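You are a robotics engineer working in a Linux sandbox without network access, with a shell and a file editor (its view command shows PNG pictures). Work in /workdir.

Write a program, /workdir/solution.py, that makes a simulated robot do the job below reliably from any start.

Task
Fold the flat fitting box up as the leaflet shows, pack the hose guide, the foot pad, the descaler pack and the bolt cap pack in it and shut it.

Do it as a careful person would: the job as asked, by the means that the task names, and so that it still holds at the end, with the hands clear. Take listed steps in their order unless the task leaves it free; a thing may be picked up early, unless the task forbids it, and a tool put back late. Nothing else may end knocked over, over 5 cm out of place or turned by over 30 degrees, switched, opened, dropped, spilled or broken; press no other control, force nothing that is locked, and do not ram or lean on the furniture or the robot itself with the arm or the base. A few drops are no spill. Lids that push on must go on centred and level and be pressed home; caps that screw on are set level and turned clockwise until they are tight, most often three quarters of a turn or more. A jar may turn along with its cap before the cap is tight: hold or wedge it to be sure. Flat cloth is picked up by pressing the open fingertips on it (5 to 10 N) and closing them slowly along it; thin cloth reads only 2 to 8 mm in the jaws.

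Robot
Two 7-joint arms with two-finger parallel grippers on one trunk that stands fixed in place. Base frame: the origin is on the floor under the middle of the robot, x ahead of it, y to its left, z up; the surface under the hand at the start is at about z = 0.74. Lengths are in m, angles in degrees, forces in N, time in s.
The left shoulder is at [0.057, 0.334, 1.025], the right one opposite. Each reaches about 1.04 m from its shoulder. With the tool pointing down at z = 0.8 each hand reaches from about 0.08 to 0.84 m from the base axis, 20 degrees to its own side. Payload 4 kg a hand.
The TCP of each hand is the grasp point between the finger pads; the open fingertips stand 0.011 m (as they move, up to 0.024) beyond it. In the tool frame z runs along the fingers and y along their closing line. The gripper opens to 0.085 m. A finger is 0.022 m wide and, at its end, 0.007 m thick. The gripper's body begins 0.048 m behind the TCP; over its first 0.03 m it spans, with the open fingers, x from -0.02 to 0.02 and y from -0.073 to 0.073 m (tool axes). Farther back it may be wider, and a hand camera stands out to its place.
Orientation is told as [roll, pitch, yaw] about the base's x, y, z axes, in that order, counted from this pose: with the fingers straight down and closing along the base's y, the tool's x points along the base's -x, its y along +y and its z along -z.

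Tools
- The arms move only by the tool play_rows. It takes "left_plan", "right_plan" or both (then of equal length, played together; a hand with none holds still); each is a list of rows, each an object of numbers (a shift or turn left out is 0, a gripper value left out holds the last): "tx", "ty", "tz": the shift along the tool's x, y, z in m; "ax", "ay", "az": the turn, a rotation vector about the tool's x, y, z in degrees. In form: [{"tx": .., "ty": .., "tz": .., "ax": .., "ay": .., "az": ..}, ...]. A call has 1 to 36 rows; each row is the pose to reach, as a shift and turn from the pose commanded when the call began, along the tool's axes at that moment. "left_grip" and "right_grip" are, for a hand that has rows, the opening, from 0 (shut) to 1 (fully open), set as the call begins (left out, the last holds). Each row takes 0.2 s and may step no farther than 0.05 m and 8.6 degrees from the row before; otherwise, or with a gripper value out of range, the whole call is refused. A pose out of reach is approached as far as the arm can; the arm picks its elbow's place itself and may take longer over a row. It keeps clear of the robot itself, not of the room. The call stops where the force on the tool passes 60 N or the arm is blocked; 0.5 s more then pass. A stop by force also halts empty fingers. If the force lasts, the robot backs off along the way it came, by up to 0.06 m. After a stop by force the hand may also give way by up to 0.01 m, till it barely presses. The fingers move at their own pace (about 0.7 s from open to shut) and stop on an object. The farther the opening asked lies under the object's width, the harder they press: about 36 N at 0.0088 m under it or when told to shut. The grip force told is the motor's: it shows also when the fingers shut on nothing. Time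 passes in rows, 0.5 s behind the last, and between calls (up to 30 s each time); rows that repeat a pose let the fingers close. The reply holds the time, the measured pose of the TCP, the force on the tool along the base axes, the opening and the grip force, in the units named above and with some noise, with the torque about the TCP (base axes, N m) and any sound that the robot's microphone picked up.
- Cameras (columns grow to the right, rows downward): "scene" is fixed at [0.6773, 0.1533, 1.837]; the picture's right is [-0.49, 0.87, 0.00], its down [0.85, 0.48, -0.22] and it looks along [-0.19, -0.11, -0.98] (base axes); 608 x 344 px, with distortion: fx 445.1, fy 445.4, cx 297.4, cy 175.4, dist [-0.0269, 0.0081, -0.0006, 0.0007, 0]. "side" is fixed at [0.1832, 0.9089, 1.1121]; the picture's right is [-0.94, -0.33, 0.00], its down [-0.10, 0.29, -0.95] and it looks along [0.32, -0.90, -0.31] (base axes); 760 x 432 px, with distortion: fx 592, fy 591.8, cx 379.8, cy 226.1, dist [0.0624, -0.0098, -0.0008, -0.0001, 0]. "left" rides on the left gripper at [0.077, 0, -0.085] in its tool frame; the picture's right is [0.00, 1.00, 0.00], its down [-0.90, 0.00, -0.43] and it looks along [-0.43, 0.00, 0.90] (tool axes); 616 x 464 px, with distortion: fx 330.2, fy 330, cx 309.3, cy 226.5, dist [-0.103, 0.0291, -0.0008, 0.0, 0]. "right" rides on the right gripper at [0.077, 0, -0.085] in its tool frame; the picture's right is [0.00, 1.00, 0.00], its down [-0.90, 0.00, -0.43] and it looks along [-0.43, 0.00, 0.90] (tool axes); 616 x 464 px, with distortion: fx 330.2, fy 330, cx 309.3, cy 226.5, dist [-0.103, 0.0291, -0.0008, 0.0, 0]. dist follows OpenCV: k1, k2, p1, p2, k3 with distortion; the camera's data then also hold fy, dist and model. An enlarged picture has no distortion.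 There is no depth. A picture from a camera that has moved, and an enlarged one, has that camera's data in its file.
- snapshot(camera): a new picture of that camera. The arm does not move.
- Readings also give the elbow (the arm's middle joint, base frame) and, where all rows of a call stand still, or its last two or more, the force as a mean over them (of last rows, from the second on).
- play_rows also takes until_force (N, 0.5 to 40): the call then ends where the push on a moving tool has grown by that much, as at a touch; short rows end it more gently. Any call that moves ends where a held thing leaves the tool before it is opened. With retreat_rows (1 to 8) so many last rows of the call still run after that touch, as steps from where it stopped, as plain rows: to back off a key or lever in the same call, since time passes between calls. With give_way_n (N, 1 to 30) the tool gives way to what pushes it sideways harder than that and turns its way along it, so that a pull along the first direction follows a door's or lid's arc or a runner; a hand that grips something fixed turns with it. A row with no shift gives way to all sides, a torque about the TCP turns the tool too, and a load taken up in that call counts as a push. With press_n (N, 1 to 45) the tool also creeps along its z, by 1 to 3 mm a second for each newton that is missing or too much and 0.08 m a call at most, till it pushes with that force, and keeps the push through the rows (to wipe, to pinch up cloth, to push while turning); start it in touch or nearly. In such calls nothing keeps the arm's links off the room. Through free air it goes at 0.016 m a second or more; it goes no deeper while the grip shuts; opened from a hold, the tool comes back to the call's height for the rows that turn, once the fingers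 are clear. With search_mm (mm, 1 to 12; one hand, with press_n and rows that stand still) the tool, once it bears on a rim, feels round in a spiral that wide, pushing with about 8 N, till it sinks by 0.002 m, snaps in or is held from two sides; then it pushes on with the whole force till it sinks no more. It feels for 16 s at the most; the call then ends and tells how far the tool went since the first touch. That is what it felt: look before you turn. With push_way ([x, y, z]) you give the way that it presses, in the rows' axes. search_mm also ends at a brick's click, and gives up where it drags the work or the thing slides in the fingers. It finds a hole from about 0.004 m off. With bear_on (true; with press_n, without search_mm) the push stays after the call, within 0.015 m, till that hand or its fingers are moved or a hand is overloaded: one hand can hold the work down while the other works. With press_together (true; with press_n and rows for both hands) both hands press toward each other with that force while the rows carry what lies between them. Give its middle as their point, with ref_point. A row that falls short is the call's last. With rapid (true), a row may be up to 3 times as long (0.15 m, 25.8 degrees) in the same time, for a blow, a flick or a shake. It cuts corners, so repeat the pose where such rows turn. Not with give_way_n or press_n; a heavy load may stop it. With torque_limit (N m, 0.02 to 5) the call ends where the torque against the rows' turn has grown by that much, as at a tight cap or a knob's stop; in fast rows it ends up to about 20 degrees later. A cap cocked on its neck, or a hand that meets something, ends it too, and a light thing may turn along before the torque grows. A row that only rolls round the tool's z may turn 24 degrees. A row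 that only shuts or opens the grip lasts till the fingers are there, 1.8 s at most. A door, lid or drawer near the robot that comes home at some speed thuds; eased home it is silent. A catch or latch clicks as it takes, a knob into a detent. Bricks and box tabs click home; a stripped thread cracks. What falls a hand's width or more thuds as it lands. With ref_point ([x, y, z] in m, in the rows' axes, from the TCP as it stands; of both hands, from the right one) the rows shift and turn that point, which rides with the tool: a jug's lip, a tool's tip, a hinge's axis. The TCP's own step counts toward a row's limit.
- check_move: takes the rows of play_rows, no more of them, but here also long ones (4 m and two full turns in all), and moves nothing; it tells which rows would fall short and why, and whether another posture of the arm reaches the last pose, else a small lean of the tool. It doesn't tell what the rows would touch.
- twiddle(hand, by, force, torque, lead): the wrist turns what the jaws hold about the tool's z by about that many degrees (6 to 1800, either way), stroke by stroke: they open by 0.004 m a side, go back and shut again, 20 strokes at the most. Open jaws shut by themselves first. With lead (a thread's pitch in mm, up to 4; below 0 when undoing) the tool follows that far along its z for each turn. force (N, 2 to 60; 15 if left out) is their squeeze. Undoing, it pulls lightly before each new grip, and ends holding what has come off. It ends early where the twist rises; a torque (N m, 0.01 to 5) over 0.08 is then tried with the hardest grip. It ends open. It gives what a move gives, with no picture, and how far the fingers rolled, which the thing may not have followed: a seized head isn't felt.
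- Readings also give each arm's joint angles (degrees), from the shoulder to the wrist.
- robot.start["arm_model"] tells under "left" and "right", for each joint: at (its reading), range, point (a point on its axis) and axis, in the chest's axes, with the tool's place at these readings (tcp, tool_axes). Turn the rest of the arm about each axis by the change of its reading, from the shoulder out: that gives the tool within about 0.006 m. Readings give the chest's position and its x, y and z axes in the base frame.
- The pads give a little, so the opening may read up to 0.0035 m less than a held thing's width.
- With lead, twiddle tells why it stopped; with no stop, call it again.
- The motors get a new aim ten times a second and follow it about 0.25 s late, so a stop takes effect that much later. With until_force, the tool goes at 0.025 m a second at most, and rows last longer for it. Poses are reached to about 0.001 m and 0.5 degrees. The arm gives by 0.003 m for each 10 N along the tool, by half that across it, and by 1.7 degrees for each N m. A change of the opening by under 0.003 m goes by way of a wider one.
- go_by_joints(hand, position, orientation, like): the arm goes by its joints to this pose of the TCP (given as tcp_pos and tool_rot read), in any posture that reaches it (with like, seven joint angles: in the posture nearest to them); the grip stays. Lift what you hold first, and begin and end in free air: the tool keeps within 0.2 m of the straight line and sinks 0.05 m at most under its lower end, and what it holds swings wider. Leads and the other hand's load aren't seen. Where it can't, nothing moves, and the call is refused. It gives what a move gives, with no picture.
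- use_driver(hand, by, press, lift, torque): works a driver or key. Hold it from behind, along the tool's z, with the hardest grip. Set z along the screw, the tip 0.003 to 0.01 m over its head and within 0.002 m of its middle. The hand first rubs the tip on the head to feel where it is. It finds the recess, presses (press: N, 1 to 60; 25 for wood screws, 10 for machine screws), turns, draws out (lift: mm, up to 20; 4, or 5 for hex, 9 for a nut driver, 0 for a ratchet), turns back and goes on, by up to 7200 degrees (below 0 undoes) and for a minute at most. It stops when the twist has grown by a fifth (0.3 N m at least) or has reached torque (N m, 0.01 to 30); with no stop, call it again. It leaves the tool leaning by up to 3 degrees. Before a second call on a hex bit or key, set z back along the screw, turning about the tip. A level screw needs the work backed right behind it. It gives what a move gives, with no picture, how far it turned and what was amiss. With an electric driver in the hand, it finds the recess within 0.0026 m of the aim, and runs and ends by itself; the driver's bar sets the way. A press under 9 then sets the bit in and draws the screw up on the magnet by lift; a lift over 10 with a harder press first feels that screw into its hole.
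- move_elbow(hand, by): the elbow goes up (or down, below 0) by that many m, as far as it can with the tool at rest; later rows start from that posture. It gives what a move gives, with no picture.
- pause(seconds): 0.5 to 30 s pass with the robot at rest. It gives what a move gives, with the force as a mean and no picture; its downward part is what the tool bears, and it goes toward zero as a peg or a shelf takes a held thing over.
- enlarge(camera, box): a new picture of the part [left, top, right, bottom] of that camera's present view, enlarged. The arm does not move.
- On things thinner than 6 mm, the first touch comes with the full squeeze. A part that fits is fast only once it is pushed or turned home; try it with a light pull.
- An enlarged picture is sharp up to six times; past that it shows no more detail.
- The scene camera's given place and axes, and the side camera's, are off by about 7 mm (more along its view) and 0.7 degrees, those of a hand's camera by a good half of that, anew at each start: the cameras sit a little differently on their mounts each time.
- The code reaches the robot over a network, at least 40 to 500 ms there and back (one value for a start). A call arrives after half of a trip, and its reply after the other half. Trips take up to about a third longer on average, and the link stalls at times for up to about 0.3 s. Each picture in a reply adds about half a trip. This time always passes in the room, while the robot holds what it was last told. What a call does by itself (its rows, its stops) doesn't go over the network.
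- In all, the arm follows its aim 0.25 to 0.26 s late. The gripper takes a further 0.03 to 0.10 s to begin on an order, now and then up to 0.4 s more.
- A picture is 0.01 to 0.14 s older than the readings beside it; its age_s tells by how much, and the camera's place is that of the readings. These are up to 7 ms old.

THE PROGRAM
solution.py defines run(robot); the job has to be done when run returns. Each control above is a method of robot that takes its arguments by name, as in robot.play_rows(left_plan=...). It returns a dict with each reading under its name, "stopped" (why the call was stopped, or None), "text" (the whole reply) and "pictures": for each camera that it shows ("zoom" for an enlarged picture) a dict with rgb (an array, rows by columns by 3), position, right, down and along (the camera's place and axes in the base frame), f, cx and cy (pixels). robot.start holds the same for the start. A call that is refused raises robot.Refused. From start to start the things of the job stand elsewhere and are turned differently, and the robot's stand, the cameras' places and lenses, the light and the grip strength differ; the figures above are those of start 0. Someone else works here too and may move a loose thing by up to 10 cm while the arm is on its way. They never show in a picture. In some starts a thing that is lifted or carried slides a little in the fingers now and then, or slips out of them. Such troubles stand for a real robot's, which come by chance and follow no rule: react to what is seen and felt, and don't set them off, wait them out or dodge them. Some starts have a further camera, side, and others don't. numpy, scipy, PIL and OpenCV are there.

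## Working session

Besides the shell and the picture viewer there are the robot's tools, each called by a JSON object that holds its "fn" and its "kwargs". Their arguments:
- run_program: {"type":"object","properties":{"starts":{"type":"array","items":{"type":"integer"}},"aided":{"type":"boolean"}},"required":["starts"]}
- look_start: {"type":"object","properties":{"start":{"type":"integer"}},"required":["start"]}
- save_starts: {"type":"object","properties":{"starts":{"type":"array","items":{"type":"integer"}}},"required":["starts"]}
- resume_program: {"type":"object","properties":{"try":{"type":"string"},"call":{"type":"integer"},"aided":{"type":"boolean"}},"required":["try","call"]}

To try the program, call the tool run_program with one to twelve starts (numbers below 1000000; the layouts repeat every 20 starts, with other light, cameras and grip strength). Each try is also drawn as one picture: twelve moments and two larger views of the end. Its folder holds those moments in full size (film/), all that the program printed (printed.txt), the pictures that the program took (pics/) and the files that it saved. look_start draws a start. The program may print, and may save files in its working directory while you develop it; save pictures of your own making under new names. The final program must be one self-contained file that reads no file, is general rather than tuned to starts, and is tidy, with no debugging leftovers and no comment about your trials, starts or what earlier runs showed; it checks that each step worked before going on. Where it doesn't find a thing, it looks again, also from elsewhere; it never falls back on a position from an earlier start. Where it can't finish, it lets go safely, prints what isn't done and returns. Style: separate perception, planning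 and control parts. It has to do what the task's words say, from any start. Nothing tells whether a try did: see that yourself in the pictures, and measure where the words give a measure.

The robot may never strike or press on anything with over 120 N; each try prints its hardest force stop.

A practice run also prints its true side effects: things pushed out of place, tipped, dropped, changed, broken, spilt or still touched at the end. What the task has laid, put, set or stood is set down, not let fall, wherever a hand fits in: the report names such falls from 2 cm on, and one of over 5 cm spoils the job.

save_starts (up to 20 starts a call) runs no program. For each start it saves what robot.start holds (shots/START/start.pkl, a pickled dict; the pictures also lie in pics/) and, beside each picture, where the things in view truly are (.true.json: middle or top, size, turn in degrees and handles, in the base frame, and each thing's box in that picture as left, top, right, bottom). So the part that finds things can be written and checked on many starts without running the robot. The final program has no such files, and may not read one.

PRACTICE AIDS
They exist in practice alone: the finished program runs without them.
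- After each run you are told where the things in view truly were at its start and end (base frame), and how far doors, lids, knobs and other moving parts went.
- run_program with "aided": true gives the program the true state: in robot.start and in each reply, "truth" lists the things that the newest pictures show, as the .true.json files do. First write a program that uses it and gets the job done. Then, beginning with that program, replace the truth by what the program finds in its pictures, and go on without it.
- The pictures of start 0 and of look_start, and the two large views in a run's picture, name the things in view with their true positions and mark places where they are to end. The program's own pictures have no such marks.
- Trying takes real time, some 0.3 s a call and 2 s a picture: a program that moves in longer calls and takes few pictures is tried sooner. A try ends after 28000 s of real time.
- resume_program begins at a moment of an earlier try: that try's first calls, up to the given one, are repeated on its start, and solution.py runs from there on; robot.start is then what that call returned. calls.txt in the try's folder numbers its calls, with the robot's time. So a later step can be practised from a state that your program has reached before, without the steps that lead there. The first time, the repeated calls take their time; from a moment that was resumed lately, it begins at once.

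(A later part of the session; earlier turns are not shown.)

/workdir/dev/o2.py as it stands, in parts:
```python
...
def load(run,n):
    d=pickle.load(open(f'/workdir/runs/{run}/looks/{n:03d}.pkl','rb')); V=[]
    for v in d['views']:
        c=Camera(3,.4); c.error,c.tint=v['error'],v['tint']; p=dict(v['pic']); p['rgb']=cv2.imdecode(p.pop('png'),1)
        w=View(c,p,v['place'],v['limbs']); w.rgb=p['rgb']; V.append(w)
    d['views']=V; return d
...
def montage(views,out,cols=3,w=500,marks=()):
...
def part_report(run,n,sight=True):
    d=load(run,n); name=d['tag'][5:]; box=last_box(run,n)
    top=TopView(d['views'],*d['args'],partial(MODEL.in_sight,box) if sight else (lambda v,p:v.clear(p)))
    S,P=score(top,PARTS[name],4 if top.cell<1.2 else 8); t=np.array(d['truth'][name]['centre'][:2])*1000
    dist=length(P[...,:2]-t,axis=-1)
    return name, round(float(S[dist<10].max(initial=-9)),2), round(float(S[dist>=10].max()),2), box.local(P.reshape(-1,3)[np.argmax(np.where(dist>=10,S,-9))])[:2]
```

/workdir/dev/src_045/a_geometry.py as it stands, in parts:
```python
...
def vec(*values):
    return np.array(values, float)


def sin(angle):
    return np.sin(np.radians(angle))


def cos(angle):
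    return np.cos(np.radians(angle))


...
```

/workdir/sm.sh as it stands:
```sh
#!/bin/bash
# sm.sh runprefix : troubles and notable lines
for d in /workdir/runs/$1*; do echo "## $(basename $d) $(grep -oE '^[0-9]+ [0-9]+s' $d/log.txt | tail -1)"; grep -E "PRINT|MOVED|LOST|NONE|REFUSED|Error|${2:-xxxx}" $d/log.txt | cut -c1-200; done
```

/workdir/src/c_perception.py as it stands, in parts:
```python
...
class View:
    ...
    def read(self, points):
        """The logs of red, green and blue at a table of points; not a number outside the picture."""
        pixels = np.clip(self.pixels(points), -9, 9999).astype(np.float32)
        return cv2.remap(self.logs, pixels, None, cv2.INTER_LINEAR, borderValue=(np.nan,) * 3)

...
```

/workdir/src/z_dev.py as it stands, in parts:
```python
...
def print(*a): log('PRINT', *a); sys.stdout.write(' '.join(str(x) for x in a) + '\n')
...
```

{"fn": "run_program", "kwargs": {"starts": [100,101,103,104,106,107], "aided": true}}

```text
start 100: the program ran to its end; ended at 621 s after 372 calls; force stops 0; side effects: none; picture: runs/049_start100/film.png
truly, at the start (base frame, m): flat fitting box middle [0.544, 0.112, 0.75], turned -177.0 degrees; hose guide middle [0.635, 0.36, 0.757], turned -113.0 degrees; flat fitting box inside top [0.544, 0.11, 0.752], turned -177.0 degrees; foot pad middle [0.516, 0.437, 0.757], turned 99.0 degrees; descaler pack middle [0.615, -0.373, 0.757], turned -59.0 degrees; bolt cap pack middle [0.46, -0.355, 0.757], turned 102.0 degrees; flat fitting box inner wall middle [0.535, 0.279, 0.75], turned to -0.0 degrees (shut 90.0, open 0.0); flat fitting box wall top middle [0.537, 0.25, 0.75], turned to -0.0 degrees (shut 90.0, open 0.0); flat fitting box front wall middle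 [0.538, 0.22, 0.75], turned to -0.0 degrees (shut 90.0, open 0.0); flat fitting box left front ear middle [0.654, 0.225, 0.75], turned to -0.0 degrees (shut 90.0, open 0.0); flat fitting box right front ear middle [0.423, 0.213, 0.75], turned to -0.0 degrees (shut 90.0, open 0.0); flat fitting box right lid wing middle [0.45, -0.108, 0.75], turned to 0.0 degrees (shut 90.0, open 0.0); flat fitting box left side middle [0.659, 0.118, 0.75], turned to -0.0 degrees (shut 90.0, open 0.0); flat fitting box right side middle [0.428, 0.106, 0.75], turned to -0.0 degrees (shut 90.0, open 0.0); flat fitting box right back ear middle [0.434, -0.002, 0.75], turned to 0.0 degrees (shut 90.0, open 0.0); flat fitting box lid middle [0.555, -0.099, 0.75], turned to 0.0 degrees (shut 90.0, open 0.0)
truly, at the end (base frame, m): flat fitting box middle [0.54, 0.118, 0.75], turned -176.0 degrees; hose guide middle [0.571, 0.149, 0.76], turned -177.0 degrees; flat fitting box inside top [0.54, 0.116, 0.752], turned -176.0 degrees; foot pad middle [0.574, 0.091, 0.76], turned 84.0 degrees; descaler pack middle [0.506, 0.083, 0.76], turned -86.0 degrees; bolt cap pack middle [0.498, 0.148, 0.76], turned 94.0 degrees; flat fitting box wall top middle [0.534, 0.196, 0.803], turned to 93.8 degrees (shut 90.0, open 0.0); flat fitting box front wall middle [0.534, 0.199, 0.777], turned to 89.5 degrees (shut 90.0, open 0.0); flat fitting box back wall middle [0.545, 0.035, 0.777], turned to 87.6 degrees (shut 90.0, open 0.0); flat fitting box lid flap middle [0.535, 0.188, 0.783], turned to 87.7 degrees (shut 90.0, open 0.0); flat fitting box inner wall middle [0.535, 0.192, 0.777], turned to 85.4 degrees (shut 90.0, open 0.0); flat fitting box left front ear middle [0.594, 0.2, 0.777], turned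 to 89.6 degrees (shut 90.0, open 0.0); flat fitting box right back ear middle [0.485, 0.035, 0.777], turned to 89.5 degrees (shut 90.0, open 0.0); flat fitting box right front ear middle [0.475, 0.192, 0.777], turned to 89.6 degrees (shut 90.0, open 0.0); flat fitting box left back ear middle [0.604, 0.043, 0.777], turned to 89.5 degrees (shut 90.0, open 0.0); flat fitting box lid middle [0.54, 0.11, 0.804], turned to 91.9 degrees (shut 90.0, open 0.0)
truly, parts that move: flat fitting box inner wall turns from 90 (shut) to 0 (open) degrees: -0 at the start, -0 to 127.8 on the way, 85.4 at the end; flat fitting box wall top turns from 90 (shut) to 0 (open) degrees: -0 at the start, -0 to 94.7 on the way, 93.8 at the end; flat fitting box front wall turns from 90 (shut) to 0 (open) degrees: -0 at the start, -0 to 90.5 on the way, 89.5 at the end; flat fitting box left front ear turns from 90 (shut) to 0 (open) degrees: -0 at the start, -78.3 to 151.1 on the way, 89.6 at the end; flat fitting box right front ear turns from 90 (shut) to 0 (open) degrees: -0 at the start, -76.8 to 147.8 on the way, 89.6 at the end; flat fitting box right lid wing turns from 90 (shut) to 0 (open) degrees: 0 at the start, 0 to 155.5 on the way, 88 at the end; flat fitting box left side turns from 90 (shut) to 0 (open) degrees: -0 at the start, -0 to 161 on the way, 89.8 at the end; flat fitting box right side turns from 90 (shut) to 0 (open) degrees: -0 at the start, -0 to 160.5 on the way, 89.8 at the end
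Trouble in "pack the bolt cap pack": a move was stopped: stopped in row 27 (right hand): the held thing left the tool; the commanded pose is now the measured one
DONE

start 101: the program ran to its end; ended at 611 s after 373 calls; force stops 0; side effects: none; picture: runs/049_start101/film.png
truly, at the start (base frame, m): flat fitting box middle [0.55, 0.099, 0.75], turned -180.0 degrees; hose guide middle [0.503, 0.372, 0.757], turned 31.0 degrees; flat fitting box inside top [0.55, 0.097, 0.752], turned -180.0 degrees; foot pad middle [0.685, 0.345, 0.757], turned -55.0 degrees; descaler pack middle [0.648, -0.286, 0.757], turned -137.0 degrees; bolt cap pack middle [0.471, -0.372, 0.757], turned -15.0 degrees; flat fitting box lid flap middle [0.55, -0.211, 0.75], turned to 0.0 degrees (shut 90.0, open 0.0); flat fitting box lid middle [0.55, -0.112, 0.75], turned to 0.0 degrees (shut 90.0, open 0.0); flat fitting box right lid wing middle [0.445, -0.116, 0.75], turned to 0.0 degrees (shut 90.0, open 0.0); flat fitting box left lid wing middle [0.655, -0.115, 0.75], turned to 0.0 degrees (shut 90.0, open 0.0); flat fitting box right front ear middle [0.434, 0.207, 0.75], turned to -0.0 degrees (shut 90.0, open 0.0); flat fitting box inner wall middle [0.549, 0.267, 0.75], turned to -0.0 degrees (shut 90.0, open 0.0); flat fitting box wall top middle [0.549, 0.237, 0.75], turned to -0.0 degrees (shut 90.0, open 0.0); flat fitting box back wall middle [0.55, -0.009, 0.75], turned to -0.0 degrees (shut 90.0, open 0.0); flat fitting box front wall middle [0.549, 0.207, 0.75], turned to -0.0 degrees (shut 90.0, open 0.0); flat fitting box right back ear middle [0.434, -0.009, 0.75], turned to 0.0 degrees (shut 90.0, open 0.0)
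truly, at the end (base frame, m): flat fitting box middle [0.554, 0.104, 0.75], turned -179.0 degrees; hose guide middle [0.58, 0.135, 0.76], turned 0.0 degrees; flat fitting box inside top [0.554, 0.102, 0.752], turned -179.0 degrees; foot pad middle [0.587, 0.071, 0.76], turned -79.0 degrees; descaler pack middle [0.516, 0.075, 0.76], turned -90.0 degrees; bolt cap pack middle [0.514, 0.138, 0.76], turned -90.0 degrees; flat fitting box wall top middle [0.553, 0.183, 0.803], turned to 93.2 degrees (shut 90.0, open 0.0); flat fitting box back wall middle [0.555, 0.021, 0.777], turned to 87.6 degrees (shut 90.0, open 0.0); flat fitting box front wall middle [0.553, 0.186, 0.777], turned to 89.5 degrees (shut 90.0, open 0.0); flat fitting box lid flap middle [0.553, 0.174, 0.783], turned to 87.7 degrees (shut 90.0, open 0.0); flat fitting box inner wall middle [0.553, 0.179, 0.777], turned to 86.0 degrees (shut 90.0, open 0.0); flat fitting box right front ear middle [0.493, 0.182, 0.777], turned to 89.6 degrees (shut 90.0, open 0.0); flat fitting box left back ear middle [0.615, 0.027, 0.777], turned to 89.5 degrees (shut 90.0, open 0.0); flat fitting box left front ear middle [0.613, 0.183, 0.777], turned to 89.6 degrees (shut 90.0, open 0.0); flat fitting box right back ear middle [0.496, 0.025, 0.777], turned to 89.5 degrees (shut 90.0, open 0.0); flat fitting box lid middle [0.554, 0.097, 0.804], turned to 92.0 degrees (shut 90.0, open 0.0)
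truly, parts that move: flat fitting box lid flap turns from 90 (shut) to 0 (open) degrees: 0 at the start, 0 to 104.6 on the way, 87.7 at the end; flat fitting box lid turns from 90 (shut) to 0 (open) degrees: 0 at the start, -0.6 to 92 on the way, 92 at the end; flat fitting box right lid wing turns from 90 (shut) to 0 (open) degrees: 0 at the start, 0 to 154.4 on the way, 88 at the end; flat fitting box left lid wing turns from 90 (shut) to 0 (open) degrees: 0 at the start, 0 to 156.5 on the way, 88.1 at the end; flat fitting box right front ear turns from 90 (shut) to 0 (open) degrees: -0 at the start, -77.4 to 148 on the way, 89.6 at the end; flat fitting box inner wall turns from 90 (shut) to 0 (open) degrees: -0 at the start, -0 to 126.6 on the way, 86 at the end; flat fitting box wall top turns from 90 (shut) to 0 (open) degrees: -0 at the start, -0 to 94.5 on the way, 93.2 at the end; flat fitting box back wall turns from 90 (shut) to 0 (open) degrees: -0 at the start, -0.2 to 90.5 on the way, 87.6 at the end
Trouble in "pack the foot pad": the fingers missed the foot pad
DONE

start 103: the program ran to its end; ended at 612 s after 325 calls; force stops 0; side effects: none; picture: runs/049_start103/film.png
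truly, at the start (base frame, m): flat fitting box middle [0.523, 0.105, 0.75], turned 179.0 degrees; hose guide middle [0.679, 0.402, 0.757], turned 2.0 degrees; flat fitting box inside top [0.523, 0.103, 0.752], turned 179.0 degrees; foot pad middle [0.547, 0.382, 0.757], turned 81.0 degrees; descaler pack middle [0.65, -0.33, 0.757], turned 123.0 degrees; bolt cap pack middle [0.408, -0.338, 0.757], turned -143.0 degrees; flat fitting box lid flap middle [0.519, -0.205, 0.75], turned to 0.0 degrees (shut 90.0, open 0.0); flat fitting box lid middle [0.52, -0.107, 0.75], turned to 0.0 degrees (shut 90.0, open 0.0); flat fitting box right lid wing middle [0.415, -0.109, 0.75], turned to 0.0 degrees (shut 90.0, open 0.0); flat fitting box left lid wing middle [0.625, -0.111, 0.75], turned to 0.0 degrees (shut 90.0, open 0.0); flat fitting box back wall middle [0.522, -0.004, 0.75], turned to -0.0 degrees (shut 90.0, open 0.0); flat fitting box wall top middle [0.525, 0.243, 0.75], turned to -0.0 degrees (shut 90.0, open 0.0); flat fitting box front wall middle [0.525, 0.213, 0.75], turned to -0.0 degrees (shut 90.0, open 0.0); flat fitting box inner wall middle [0.526, 0.272, 0.75], turned to -0.0 degrees (shut 90.0, open 0.0); flat fitting box right front ear middle [0.409, 0.214, 0.75], turned to -0.0 degrees (shut 90.0, open 0.0); flat fitting box right back ear middle [0.406, -0.001, 0.75], turned to 0.0 degrees (shut 90.0, open 0.0)
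truly, at the end (base frame, m): flat fitting box middle [0.523, 0.108, 0.75], turned -180.0 degrees; hose guide middle [0.679, 0.402, 0.757], turned 2.0 degrees; flat fitting box inside top [0.523, 0.106, 0.752], turned -180.0 degrees; foot pad middle [0.541, 0.362, 0.757], turned 85.0 degrees; descaler pack middle [0.651, -0.33, 0.757], turned 123.0 degrees; bolt cap pack middle [0.408, -0.338, 0.757], turned -143.0 degrees; flat fitting box lid flap middle [0.523, -0.128, 0.904], turned to 59.6 degrees (shut 90.0, open 0.0); flat fitting box lid middle [0.523, -0.075, 0.832], turned to 4.9 degrees (shut 90.0, open 0.0); flat fitting box wall top middle [0.523, 0.186, 0.804], turned to 87.6 degrees (shut 90.0, open 0.0); flat fitting box left lid wing middle [0.608, -0.064, 0.85], turned to 90.5 degrees (shut 90.0, open 0.0); flat fitting box right lid wing middle [0.439, -0.064, 0.85], turned to 90.2 degrees (shut 90.0, open 0.0); flat fitting box front wall middle [0.523, 0.189, 0.777], turned to 89.5 degrees (shut 90.0, open 0.0); flat fitting box left front ear middle [0.583, 0.186, 0.777], turned to 89.6 degrees (shut 90.0, open 0.0); flat fitting box inner wall middle [0.523, 0.182, 0.778], turned to 91.7 degrees (shut 90.0, open 0.0); flat fitting box right front ear middle [0.463, 0.186, 0.777], turned to 89.6 degrees (shut 90.0, open 0.0); flat fitting box left side middle [0.613, 0.108, 0.777], turned to 89.2 degrees (shut 90.0, open 0.0)
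truly, parts that move: flat fitting box lid flap turns from 90 (shut) to 0 (open) degrees: 0 at the start, 0 to 104 on the way, 59.6 at the end; flat fitting box lid turns from 90 (shut) to 0 (open) degrees: 0 at the start, -0.3 to 17.2 on the way, 4.9 at the end; flat fitting box right lid wing turns from 90 (shut) to 0 (open) degrees: 0 at the start, 0 to 154.8 on the way, 90.2 at the end; flat fitting box left lid wing turns from 90 (shut) to 0 (open) degrees: 0 at the start, 0 to 156.3 on the way, 90.5 at the end; flat fitting box back wall turns from 90 (shut) to 0 (open) degrees: -0 at the start, -0.2 to 36.1 on the way, 36.1 at the end; flat fitting box wall top turns from 90 (shut) to 0 (open) degrees: -0 at the start, -0 to 89.3 on the way, 87.6 at the end; flat fitting box front wall turns from 90 (shut) to 0 (open) degrees: -0 at the start, -0.1 to 90.5 on the way, 89.5 at the end; flat fitting box inner wall turns from 90 (shut) to 0 (open) degrees: -0 at the start, -0 to 127.6 on the way, 91.7 at the end
Trouble in "pack the hose guide": the fingers missed the hose guide
Trouble in "pack the hose guide": the fingers missed the hose guide
Trouble in "pack the hose guide": the fingers missed the hose guide
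Trouble in "pack the hose guide": the fingers missed the hose guide
Trouble in "pack the hose guide": the fingers missed the hose guide
NOT DONE pack the hose guide

start 104: the program ran to its end; ended at 748 s after 354 calls; force stops 0; side effects: none; picture: runs/049_start104/film.png
truly, at the start (base frame, m): flat fitting box middle [0.451, 0.005, 0.75], turned 176.0 degrees; hose guide middle [0.605, 0.229, 0.757], turned 98.0 degrees; flat fitting box inside top [0.451, 0.003, 0.752], turned 176.0 degrees; foot pad middle [0.515, 0.376, 0.757], turned -42.0 degrees; descaler pack middle [0.319, -0.464, 0.757], turned -164.0 degrees; bolt cap pack middle [0.4, -0.381, 0.757], turned -40.0 degrees; flat fitting box left front ear middle [0.573, 0.104, 0.75], turned to -0.0 degrees (shut 90.0, open 0.0); flat fitting box wall top middle [0.46, 0.143, 0.75], turned to -0.0 degrees (shut 90.0, open 0.0); flat fitting box front wall middle [0.458, 0.113, 0.75], turned to -0.0 degrees (shut 90.0, open 0.0); flat fitting box inner wall middle [0.462, 0.172, 0.75], turned to -0.0 degrees (shut 90.0, open 0.0); flat fitting box left side middle [0.566, -0.003, 0.75], turned to -0.0 degrees (shut 90.0, open 0.0); flat fitting box lid middle [0.436, -0.206, 0.75], turned to 0.0 degrees (shut 90.0, open 0.0); flat fitting box right front ear middle [0.343, 0.12, 0.75], turned to -0.0 degrees (shut 90.0, open 0.0); leaflet middle [0.706, -0.081, 0.882], turned -94.0 degrees; flat fitting box right lid wing middle [0.331, -0.202, 0.75], turned to 0.0 degrees (shut 90.0, open 0.0); flat fitting box back wall middle [0.443, -0.103, 0.75], turned to -0.0 degrees (shut 90.0, open 0.0)
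truly, at the end (base frame, m): flat fitting box middle [0.446, 0.009, 0.75], turned 178.0 degrees; hose guide middle [0.479, 0.038, 0.76], turned 1.0 degrees; flat fitting box inside top [0.446, 0.007, 0.752], turned 178.0 degrees; foot pad middle [0.476, -0.022, 0.76], turned -56.0 degrees; descaler pack middle [0.407, -0.021, 0.76], turned -92.0 degrees; bolt cap pack middle [0.408, 0.044, 0.76], turned -92.0 degrees; flat fitting box wall top middle [0.448, 0.087, 0.803], turned to 91.4 degrees (shut 90.0, open 0.0); flat fitting box back wall middle [0.443, -0.074, 0.777], turned to 87.6 degrees (shut 90.0, open 0.0); flat fitting box front wall middle [0.448, 0.09, 0.777], turned to 89.5 degrees (shut 90.0, open 0.0); flat fitting box lid flap middle [0.448, 0.079, 0.781], turned to 87.3 degrees (shut 90.0, open 0.0); flat fitting box inner wall middle [0.448, 0.083, 0.777], turned to 87.9 degrees (shut 90.0, open 0.0); flat fitting box left front ear middle [0.508, 0.085, 0.777], turned to 89.6 degrees (shut 90.0, open 0.0); flat fitting box right back ear middle [0.383, -0.068, 0.777], turned to 89.5 degrees (shut 90.0, open 0.0); flat fitting box right front ear middle [0.388, 0.089, 0.777], turned to 89.6 degrees (shut 90.0, open 0.0); flat fitting box left back ear middle [0.503, -0.072, 0.777], turned to 89.5 degrees (shut 90.0, open 0.0); flat fitting box lid middle [0.446, 0.002, 0.803], turned to 92.4 degrees (shut 90.0, open 0.0)
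truly, parts that move: flat fitting box left front ear turns from 90 (shut) to 0 (open) degrees: -0 at the start, -78.2 to 146.6 on the way, 89.6 at the end; flat fitting box wall top turns from 90 (shut) to 0 (open) degrees: -0 at the start, -0 to 91.7 on the way, 91.4 at the end; flat fitting box front wall turns from 90 (shut) to 0 (open) degrees: -0 at the start, -0 to 90.5 on the way, 89.5 at the end; flat fitting box inner wall turns from 90 (shut) to 0 (open) degrees: -0 at the start, -0 to 128.3 on the way, 87.9 at the end; flat fitting box left side turns from 90 (shut) to 0 (open) degrees: -0 at the start, -0 to 160.9 on the way, 89.4 at the end; flat fitting box lid turns from 90 (shut) to 0 (open) degrees: 0 at the start, -0.3 to 92.4 on the way, 92.4 at the end; flat fitting box right front ear turns from 90 (shut) to 0 (open) degrees: -0 at the start, -75.9 to 149.2 on the way, 89.6 at the end; flat fitting box right lid wing turns from 90 (shut) to 0 (open) degrees: 0 at the start, 0 to 153 on the way, 88.3 at the end
DONE

start 106: the program ran to its end; ended at 571 s after 355 calls; force stops 0; side effects: none; picture: runs/049_start106/film.png
truly, at the start (base frame, m): flat fitting box middle [0.45, 0.16, 0.75], turned -177.0 degrees; hose guide middle [0.291, 0.37, 0.757], turned 173.0 degrees; flat fitting box inside top [0.45, 0.159, 0.752], turned -177.0 degrees; foot pad middle [0.314, 0.452, 0.757], turned 122.0 degrees; descaler pack middle [0.479, -0.312, 0.757], turned -32.0 degrees; bolt cap pack middle [0.384, -0.223, 0.757], turned 147.0 degrees; flat fitting box right lid wing middle [0.356, -0.059, 0.75], turned to 0.0 degrees (shut 90.0, open 0.0); flat fitting box right back ear middle [0.34, 0.047, 0.75], turned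 to 0.0 degrees (shut 90.0, open 0.0); flat fitting box lid middle [0.461, -0.05, 0.75], turned to 0.0 degrees (shut 90.0, open 0.0); flat fitting box wall top middle [0.442, 0.298, 0.75], turned to -0.0 degrees (shut 90.0, open 0.0); flat fitting box front wall middle [0.444, 0.269, 0.75], turned to -0.0 degrees (shut 90.0, open 0.0); flat fitting box inner wall middle [0.441, 0.328, 0.75], turned to -0.0 degrees (shut 90.0, open 0.0); flat fitting box back wall middle [0.455, 0.052, 0.75], turned to -0.0 degrees (shut 90.0, open 0.0); flat fitting box left front ear middle [0.559, 0.274, 0.75], turned to -0.0 degrees (shut 90.0, open 0.0); flat fitting box lid flap middle [0.466, -0.149, 0.75], turned to 0.0 degrees (shut 90.0, open 0.0); flat fitting box right front ear middle [0.329, 0.262, 0.75], turned to -0.0 degrees (shut 90.0, open 0.0)
truly, at the end (base frame, m): flat fitting box middle [0.451, 0.164, 0.75], turned -176.0 degrees; hose guide middle [0.479, 0.198, 0.76], turned -176.0 degrees; flat fitting box inside top [0.451, 0.162, 0.752], turned -176.0 degrees; foot pad middle [0.486, 0.138, 0.76], turned 107.0 degrees; descaler pack middle [0.417, 0.129, 0.76], turned -86.0 degrees; bolt cap pack middle [0.411, 0.194, 0.76], turned 94.0 degrees; flat fitting box wall top middle [0.446, 0.242, 0.803], turned to 91.7 degrees (shut 90.0, open 0.0); flat fitting box front wall middle [0.446, 0.246, 0.777], turned to 89.5 degrees (shut 90.0, open 0.0); flat fitting box back wall middle [0.457, 0.081, 0.777], turned to 87.6 degrees (shut 90.0, open 0.0); flat fitting box lid flap middle [0.447, 0.234, 0.782], turned to 87.6 degrees (shut 90.0, open 0.0); flat fitting box inner wall middle [0.446, 0.238, 0.777], turned to 87.5 degrees (shut 90.0, open 0.0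); flat fitting box left front ear middle [0.506, 0.246, 0.777], turned to 89.6 degrees (shut 90.0, open 0.0); flat fitting box right back ear middle [0.397, 0.082, 0.777], turned to 89.5 degrees (shut 90.0, open 0.0); flat fitting box right front ear middle [0.386, 0.238, 0.777], turned to 89.6 degrees (shut 90.0, open 0.0); flat fitting box left back ear middle [0.516, 0.09, 0.777], turned to 89.5 degrees (shut 90.0, open 0.0); flat fitting box lid middle [0.452, 0.157, 0.804], turned to 92.1 degrees (shut 90.0, open 0.0)
truly, parts that move: flat fitting box right lid wing turns from 90 (shut) to 0 (open) degrees: 0 at the start, 0 to 154.4 on the way, 88.3 at the end; flat fitting box right back ear turns from 90 (shut) to 0 (open) degrees: 0 at the start, -76.6 to 161.1 on the way, 89.5 at the end; flat fitting box lid turns from 90 (shut) to 0 (open) degrees: 0 at the start, -0.3 to 92.1 on the way, 92.1 at the end; flat fitting box wall top turns from 90 (shut) to 0 (open) degrees: -0 at the start, -0 to 92.1 on the way, 91.7 at the end; flat fitting box front wall turns from 90 (shut) to 0 (open) degrees: -0 at the start, -0.1 to 90.5 on the way, 89.5 at the end; flat fitting box inner wall turns from 90 (shut) to 0 (open) degrees: -0 at the start, -0 to 126.6 on the way, 87.5 at the end; flat fitting box back wall turns from 90 (shut) to 0 (open) degrees: -0 at the start, -0.2 to 90.5 on the way, 87.6 at the end; flat fitting box left front ear turns from 90 (shut) to 0 (open) degrees: -0 at the start, -78.6 to 147.9 on the way, 89.6 at the end
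DONE

start 107: the program ran to its end; ended at 709 s after 358 calls; force stops 0; side effects: none; picture: runs/049_start107/film.png
truly, at the start (base frame, m): flat fitting box middle [0.478, 0.092, 0.75], turned -178.0 degrees; hose guide middle [0.326, 0.36, 0.757], turned -133.0 degrees; flat fitting box inside top [0.478, 0.09, 0.752], turned -178.0 degrees; foot pad middle [0.512, 0.411, 0.757], turned -5.0 degrees; descaler pack middle [0.61, -0.343, 0.757], turned 116.0 degrees; bolt cap pack middle [0.341, -0.249, 0.757], turned 68.0 degrees; flat fitting box lid flap middle [0.49, -0.218, 0.75], turned to 0.0 degrees (shut 90.0, open 0.0); flat fitting box lid middle [0.486, -0.119, 0.75], turned to 0.0 degrees (shut 90.0, open 0.0); flat fitting box left lid wing middle [0.591, -0.118, 0.75], turned to 0.0 degrees (shut 90.0, open 0.0); flat fitting box right lid wing middle [0.382, -0.127, 0.75], turned to 0.0 degrees (shut 90.0, open 0.0); flat fitting box back wall middle [0.482, -0.016, 0.75], turned to -0.0 degrees (shut 90.0, open 0.0); flat fitting box left back ear middle [0.598, -0.011, 0.75], turned to 0.0 degrees (shut 90.0, open 0.0); flat fitting box inner wall middle [0.472, 0.259, 0.75], turned to -0.0 degrees (shut 90.0, open 0.0); flat fitting box wall top middle [0.473, 0.23, 0.75], turned to -0.0 degrees (shut 90.0, open 0.0); flat fitting box front wall middle [0.474, 0.2, 0.75], turned to -0.0 degrees (shut 90.0, open 0.0); flat fitting box right back ear middle [0.367, -0.02, 0.75], turned to 0.0 degrees (shut 90.0, open 0.0)
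truly, at the end (base frame, m): flat fitting box middle [0.476, 0.096, 0.75], turned -176.0 degrees; hose guide middle [0.503, 0.129, 0.76], turned -177.0 degrees; flat fitting box inside top [0.476, 0.095, 0.752], turned -176.0 degrees; foot pad middle [0.509, 0.065, 0.76], turned -20.0 degrees; descaler pack middle [0.44, 0.062, 0.76], turned 94.0 degrees; bolt cap pack middle [0.433, 0.13, 0.76], turned 94.0 degrees; flat fitting box wall top middle [0.47, 0.175, 0.803], turned to 92.9 degrees (shut 90.0, open 0.0); flat fitting box back wall middle [0.481, 0.014, 0.777], turned to 87.6 degrees (shut 90.0, open 0.0); flat fitting box front wall middle [0.47, 0.178, 0.777], turned to 89.5 degrees (shut 90.0, open 0.0); flat fitting box lid flap middle [0.471, 0.166, 0.782], turned to 87.4 degrees (shut 90.0, open 0.0); flat fitting box inner wall middle [0.471, 0.171, 0.777], turned to 86.3 degrees (shut 90.0, open 0.0); flat fitting box left front ear middle [0.53, 0.179, 0.777], turned to 89.6 degrees (shut 90.0, open 0.0); flat fitting box left back ear middle [0.541, 0.022, 0.777], turned to 89.5 degrees (shut 90.0, open 0.0); flat fitting box right back ear middle [0.421, 0.014, 0.777], turned to 89.5 degrees (shut 90.0, open 0.0); flat fitting box right front ear middle [0.411, 0.171, 0.777], turned to 89.6 degrees (shut 90.0, open 0.0); flat fitting box lid middle [0.476, 0.089, 0.804], turned to 92.3 degrees (shut 90.0, open 0.0)
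truly, parts that move: flat fitting box lid flap turns from 90 (shut) to 0 (open) degrees: 0 at the start, 0 to 103.3 on the way, 87.4 at the end; flat fitting box lid turns from 90 (shut) to 0 (open) degrees: 0 at the start, -0.7 to 92.3 on the way, 92.3 at the end; flat fitting box left lid wing turns from 90 (shut) to 0 (open) degrees: 0 at the start, 0 to 153.5 on the way, 88 at the end; flat fitting box right lid wing turns from 90 (shut) to 0 (open) degrees: 0 at the start, 0 to 154.6 on the way, 88.1 at the end; flat fitting box back wall turns from 90 (shut) to 0 (open) degrees: -0 at the start, -0.2 to 90.6 on the way, 87.6 at the end; flat fitting box left back ear turns from 90 (shut) to 0 (open) degrees: 0 at the start, -78.7 to 160.4 on the way, 89.5 at the end; flat fitting box inner wall turns from 90 (shut) to 0 (open) degrees: -0 at the start, -0 to 131.9 on the way, 86.3 at the end; flat fitting box wall top turns from 90 (shut) to 0 (open) degrees: -0 at the start, -0 to 94.6 on the way, 92.9 at the end
DONE
```

```bash
cd /workdir; ./sm.sh 049 "SHORT|LIMIT|blocked"; grep -E "PART|pack:" runs/049_start103/log.txt | cut -c1-150 | head -16; grep -h "PART.*hose" runs/049*/log.txt runs/045*/log.txt | cut -c1-120
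```

```text
## 049_start100 369 620s
     MOVED hose guide [0.635, 0.36, 0.757] [0.57, 0.148, 0.833] -113.0 -176.0
     MOVED hose guide [0.57, 0.148, 0.833] [0.571, 0.149, 0.76] -176.0 -176.0
     MOVED foot pad [0.516, 0.437, 0.757] [0.579, 0.092, 0.833] 99.0 84.0
     MOVED foot pad [0.579, 0.092, 0.833] [0.58, 0.091, 0.76] 84.0 84.0
     MOVED descaler pack [0.615, -0.373, 0.757] [0.514, 0.085, 0.834] -60.0 -87.0
     MOVED descaler pack [0.514, 0.085, 0.834] [0.508, 0.083, 0.76] -87.0 -87.0
317 539s carry_in:1496 | r [-128.2 -27.3 79.8] F[1.1 -0.1 1.2] w26 SHORT 108 63
PRINT Trouble in "pack the bolt cap pack": a move was stopped: stopped in row 27 (right hand): the held thing left the tool; the commanded pose is now the measured one
     MOVED bolt cap pack [0.46, -0.355, 0.757] [0.406, 0.022, 0.757] 102.0 168.0
     MOVED bolt cap pack [0.406, 0.022, 0.757] [0.5, 0.148, 0.831] 168.0 94.0
     MOVED bolt cap pack [0.5, 0.148, 0.831] [0.498, 0.148, 0.76] 94.0 94.0
PRINT DONE
## 049_start101 370 610s
3 9s view_from:1161 | l [-25.2 91.1 276.9] F[0.6 -0.6 -0.2] w85 SHORT 6 0 | r [-20.6 -269.3 279. ] F[1.2 0. 0.1] w85
158 283s rise:1227 | r [-48.4 80.4 68.9] F[-0.5 0.2 0.6] w0 SHORT 7 0
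     MOVED hose guide [0.503, 0.372, 0.757] [0.577, 0.137, 0.829] 31.0 0.0
     MOVED hose guide [0.577, 0.137, 0.829] [0.579, 0.136, 0.76] 0.0 0.0
PRINT Trouble in "pack the foot pad": the fingers missed the foot pad
     MOVED foot pad [0.685, 0.345, 0.757] [0.769, 0.348, 0.757] -55.0 -64.0
     MOVED foot pad [0.769, 0.348, 0.757] [0.583, 0.075, 0.833] -64.0 -80.0
     MOVED foot pad [0.583, 0.075, 0.833] [0.587, 0.071, 0.76] -80.0 -79.0
     MOVED descaler pack [0.648, -0.285, 0.757] [0.517, 0.074, 0.825] -137.0 -90.0
     MOVED descaler pack [0.517, 0.074, 0.824] [0.516, 0.075, 0.76] -90.0 -90.0
     MOVED bolt cap pack [0.471, -0.372, 0.757] [0.515, 0.138, 0.824] -15.0 -90.0
     MOVED bolt cap pack [0.515, 0.139, 0.824] [0.514, 0.138, 0.76] -90.0 -90.0
PRINT DONE
## 049_start103 325 612s
PRINT Trouble in "pack the hose guide": the fingers missed the hose guide
PRINT Trouble in "pack the hose guide": the fingers missed the hose guide
PRINT Trouble in "pack the hose guide": the fingers missed the hose guide
PRINT Trouble in "pack the hose guide": the fingers missed the hose guide
PRINT Trouble in "pack the hose guide": the fingers missed the hose guide
PRINT NOT DONE pack the hose guide
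## 049_start104 351 746s
54 114s rise:1227 | r [0.5 -44.7 29.5] F[0.1 -0.1 0.4] w0 SHORT 8 0
205 444s crease:1273 | r [-135.3 -245. 68.4] F[-0.4 -0. -0.3] w0 LIMIT [27.1 13.8 1. 143.6 14.2 16.2 48.6]
     MOVED hose guide [0.605, 0.229, 0.757] [0.48, 0.035, 0.833] 98.0 -1.0
     MOVED hose guide [0.48, 0.035, 0.833] [0.479, 0.037, 0.76] -1.0 -1.0
     MOVED foot pad [0.515, 0.376, 0.757] [0.481, -0.024, 0.834] -42.0 -57.0
     MOVED foot pad [0.481, -0.024, 0.834] [0.482, -0.023, 0.76] -57.0 -57.0
     MOVED descaler pack [0.319, -0.464, 0.757] [0.413, -0.024, 0.833] -164.0 -92.0
     MOVED descaler pack [0.413, -0.024, 0.833] [0.41, -0.022, 0.76] -92.0 -92.0
     MOVED bolt cap pack [0.4, -0.381, 0.757] [0.413, 0.044, 0.833] -40.0 -92.0
     MOVED bolt cap pack [0.413, 0.044, 0.833] [0.408, 0.044, 0.76] -92.0 -92.0
PRINT DONE
## 049_start106 352 570s
101 170s rise:1227 | l [-1.9 44.1 31.3] F[-0. -0.1 0.4] w0 SHORT 10 0
159 279s rise:1227 | r [-49.5 79.3 68.7] F[0. -0. 0.3] w0 SHORT 6 0
260 434s pack:1471 | l [-149.8 219.3 23.1] F[0.4 0.2 -1. ] w85 LIMIT [-19.9 25.2 -11.7 143.5 23.2 13.2 84.7]
261 435s pack:1472 | l [-149.8 219.9 5.5] F[0.1 -0.5 -0.2] w85 LIMIT [-16. 28.9 -6.7 144.5 25.5 8. 82.8]
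262 437s pack:1475 | l [-149.9 219.8 5.6] F[0.1 -0. 0.5] w62 LIMIT [-16.1 28.8 -6.8 144.5 25.5 8. 82.9]
     MOVED hose guide [0.291, 0.371, 0.757] [0.481, 0.198, 0.83] 173.0 -176.0
     MOVED hose guide [0.481, 0.198, 0.83] [0.479, 0.198, 0.76] -176.0 -176.0
     MOVED foot pad [0.314, 0.452, 0.757] [0.488, 0.137, 0.832] 122.0 106.0
     MOVED foot pad [0.488, 0.137, 0.832] [0.488, 0.138, 0.76] 106.0 106.0
     MOVED descaler pack [0.479, -0.312, 0.757] [0.421, 0.129, 0.833] -32.0 -87.0
     MOVED descaler pack [0.421, 0.129, 0.833] [0.418, 0.129, 0.76] -87.0 -87.0
     MOVED bolt cap pack [0.384, -0.223, 0.757] [0.415, 0.195, 0.834] 147.0 93.0
     MOVED bolt cap pack [0.415, 0.195, 0.834] [0.411, 0.194, 0.76] 93.0 94.0
PRINT DONE
## 049_start107 355 708s
100 206s rise:1227 | l [1.9 45. 29.1] F[-0.1 0.2 -0. ] w0 SHORT 7 0
     MOVED hose guide [0.326, 0.36, 0.757] [0.503, 0.129, 0.833] -133.0 -177.0
     MOVED hose guide [0.503, 0.129, 0.833] [0.503, 0.129, 0.76] -177.0 -177.0
     MOVED foot pad [0.512, 0.411, 0.757] [0.512, 0.064, 0.833] -5.0 -20.0
     MOVED foot pad [0.512, 0.064, 0.833] [0.513, 0.064, 0.76] -20.0 -20.0
     MOVED descaler pack [0.61, -0.343, 0.757] [0.445, 0.062, 0.834] 116.0 93.0
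     MOVED descaler pack [0.445, 0.062, 0.834] [0.442, 0.062, 0.76] 93.0 93.0
     MOVED bolt cap pack [0.341, -0.249, 0.757] [0.439, 0.127, 0.834] 68.0 93.0
     MOVED bolt cap pack [0.439, 0.127, 0.834] [0.433, 0.13, 0.76] 93.0 94.0
PRINT DONE
  PART 2 hose guide [18. 276. 0.] 16 | true [152. 299. -0.] 2.0 tilt 0
  PART 3 foot pad [18. 273. 0.] 0 | true [20. 277. -0.] 81.0 tilt 0
  PART 4 descaler pack [133. -432. 0.] 120 | true [133. -433. -0.] 123.0 tilt 0
  PART 5 bolt cap pack [-109. -443. 0.] 40 | true [-109. -444. -0.] -143.0 tilt 0
  PART 34 hose guide [18. 267. 0.] 76 | true [154. 295. -0.] 2.0 tilt 0
258 495s pack:1470 | l [24.2 265.6 67.7] F[0.9 -0.3 0.2] w85
259 496s pack:1471 | l [22.5 265.7 23.7] F[0.1 0.4 0.1] w85
260 498s pack:1472 | l [22.9 266.4 5.9] F[0.8 0.3 -0.8] w85
261 500s pack:1475 | l [22.8 266.6 6.3] F[0.1 0.6 0.3] w50
  PART 36 hose guide [26. 258. 0.] 196 | true [156. 294. -0.] 2.0 tilt 0
273 523s pack:1470 | l [23.7 262.5 66.3] F[-0.3 0.3 -0.2] w85
274 524s pack:1471 | l [22. 263.6 22. ] F[0. 0.1 -0.4] w85
275 526s pack:1472 | l [24.1 264.2 4.8] F[0.3 0.1 0.1] w85
276 528s pack:1475 | l [24.2 264.1 5. ] F[-0.1 0.1 0. ] w50
  PART 38 hose guide [20. 261. 0.] 72 | true [156. 294. -0.] 2.0 tilt 0
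288 546s pack:1470 | l [26.5 259.8 65.6] F[0.7 0.4 0. ] w85
  PART 2 hose guide [103. 242. 0.] 248 | true [104. 243. -0.] -113.0 tilt 0
  PART 34 hose guide [104. 235. 0.] 248 | true [104. 237. -0.] -113.0 tilt 0
  PART 36 hose guide [28. 28. 3.] 184 | true [28. 30. 3.] -176.0 tilt 0
  PART 2 hose guide [-48. 273. 0.] 32 | true [-46. 272. -0.] 31.0 tilt 0
  PART 34 hose guide [-46. 267. 0.] 32 | true [-44. 268. -0.] 31.0 tilt 0
  PART 36 hose guide [27. 29. 3.] 0 | true [29. 31. 3.] 0.0 tilt 0
  PART 2 hose guide [18. 276. 0.] 16 | true [152. 299. -0.] 2.0 tilt 0
  PART 34 hose guide [18. 267. 0.] 76 | true [154. 295. -0.] 2.0 tilt 0
  PART 36 hose guide [26. 258. 0.] 196 | true [156. 294. -0.] 2.0 tilt 0
  PART 38 hose guide [20. 261. 0.] 72 | true [156. 294. -0.] 2.0 tilt 0
  PART 40 hose guide [17. 253. 0.] 164 | true [156. 294. -0.] 2.0 tilt 0
  PART 42 hose guide [15. 254. 0.] 76 | true [156. 294. -0.] 2.0 tilt 0
  PART 2 hose guide [138. 234. 0.] 96 | true [139. 233. -0.] 98.0 tilt 0
  PART 34 hose guide [143. 227. 0.] 96 | true [145. 227. -0.] 98.0 tilt 0
  PART 36 hose guide [27. 28. 3.] 0 | true [29. 28. 3.] -1.0 tilt 0
  PART 2 hose guide [-146. 216. 0.] 176 | true [-147. 218. -1.] 173.0 tilt 0
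  PART 34 hose guide [-150. 213. 0.] 172 | true [-151. 216. -1.] 173.0 tilt 0
  PART 36 hose guide [27. 31. 3.] 184 | true [27. 32. 2.] -176.0 tilt 0
  PART 2 hose guide [-142. 272. 0.] 224 | true [-141. 273. -0.] -133.0 tilt 0
  PART 34 hose guide [-135. 271. 0.] 228 | true [-135. 273. -0.] -133.0 tilt 0
  PART 36 hose guide [27. 30. 3.] 184 | true [28. 32. 3.] -177.0 tilt 0
  PART 2 hose guide [134. 204. 0.] 72 | true [133. 205. -0.] 72.0 tilt 0
  PART 33 hose guide [129. 195. 0.] 72 | true [129. 197. -0.] 72.0 tilt 0
  PART 35 hose guide [28. 28. 3.] 356 | true [28. 29. 3.] -4.0 tilt 0
  PART 2 hose guide [-29. 239. 0.] 272 | true [-28. 240. -0.] -85.0 tilt 0
  PART 36 hose guide [-28. 232. 0.] 276 | true [-27. 234. -0.] -85.0 tilt 0
  PART 38 hose guide [27. 31. 3.] 352 | true [28. 30. 3.] -7.0 tilt 0
  PART 2 hose guide [121. 305. 0.] 128 | true [122. 306. -0.] 126.0 tilt 0
  PART 39 hose guide [120. 302. 0.] 128 | true [120. 304. -0.] 126.0 tilt 0
  PART 41 hose guide [27. 32. 3.] 184 | true [27. 32. 3.] -177.0 tilt 0
  PART 2 hose guide [88. 228. 0.] 160 | true [88. 231. -1.] 158.0 tilt 0
```

```bash
cd /workdir; cat > dev/t9.py <<'E'
exec(open('/workdir/dev/o2.py').read())
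for r in sorted(glob.glob('/workdir/runs/04[59]*')):
    r=r.split('/')[-1]; print(r,[part_report(r,n)[1:3] for n in (2,3,4,5)])
d=load('049_start103',2); t=np.array(d['truth']['hose guide']['centre'])*1000
montage(d['views'][0::3]+d['views'][2::6],'/workdir/dev/m.png',3,560,[t+vec(0,0,8)+vec(cos(a),sin(a),0)*50 for a in range(0,360,10)])
E
python3 dev/t9.py
```

```text
045_start102 [(2.02, 1.14), (4.13, 1.22), (2.53, 1.67), (0.77, 0.0)]
045_start105 [(3.97, 1.49), (6.98, 4.62), (3.76, 1.72), (3.12, 2.64)]
045_start108 [(2.96, 1.18), (5.61, 4.43), (3.11, 0.25), (3.68, 0.14)]
045_start119 [(2.85, 0.8), (4.0, 3.51), (4.42, 2.77), (1.17, 0.29)]
049_start100 [(2.49, 1.07), (5.65, 5.27), (4.39, 2.93), (1.66, 0.51)]
049_start101 [(3.64, 0.83), (1.75, 1.6), (2.18, 1.25), (3.79, 2.08)]
049_start103 [(0.97, 1.21), (7.77, 6.73), (1.96, 1.7), (1.87, 0.25)]
049_start104 [(1.79, 0.76), (3.96, 3.6), (4.84, 3.67), (3.76, 1.65)]
049_start106 [(3.5, 1.57), (5.88, 4.53), (2.42, 1.62), (1.55, 0.75)]
049_start107 [(3.35, 1.1), (8.25, 7.06), (4.49, 3.47), (3.12, 0.05)]
```

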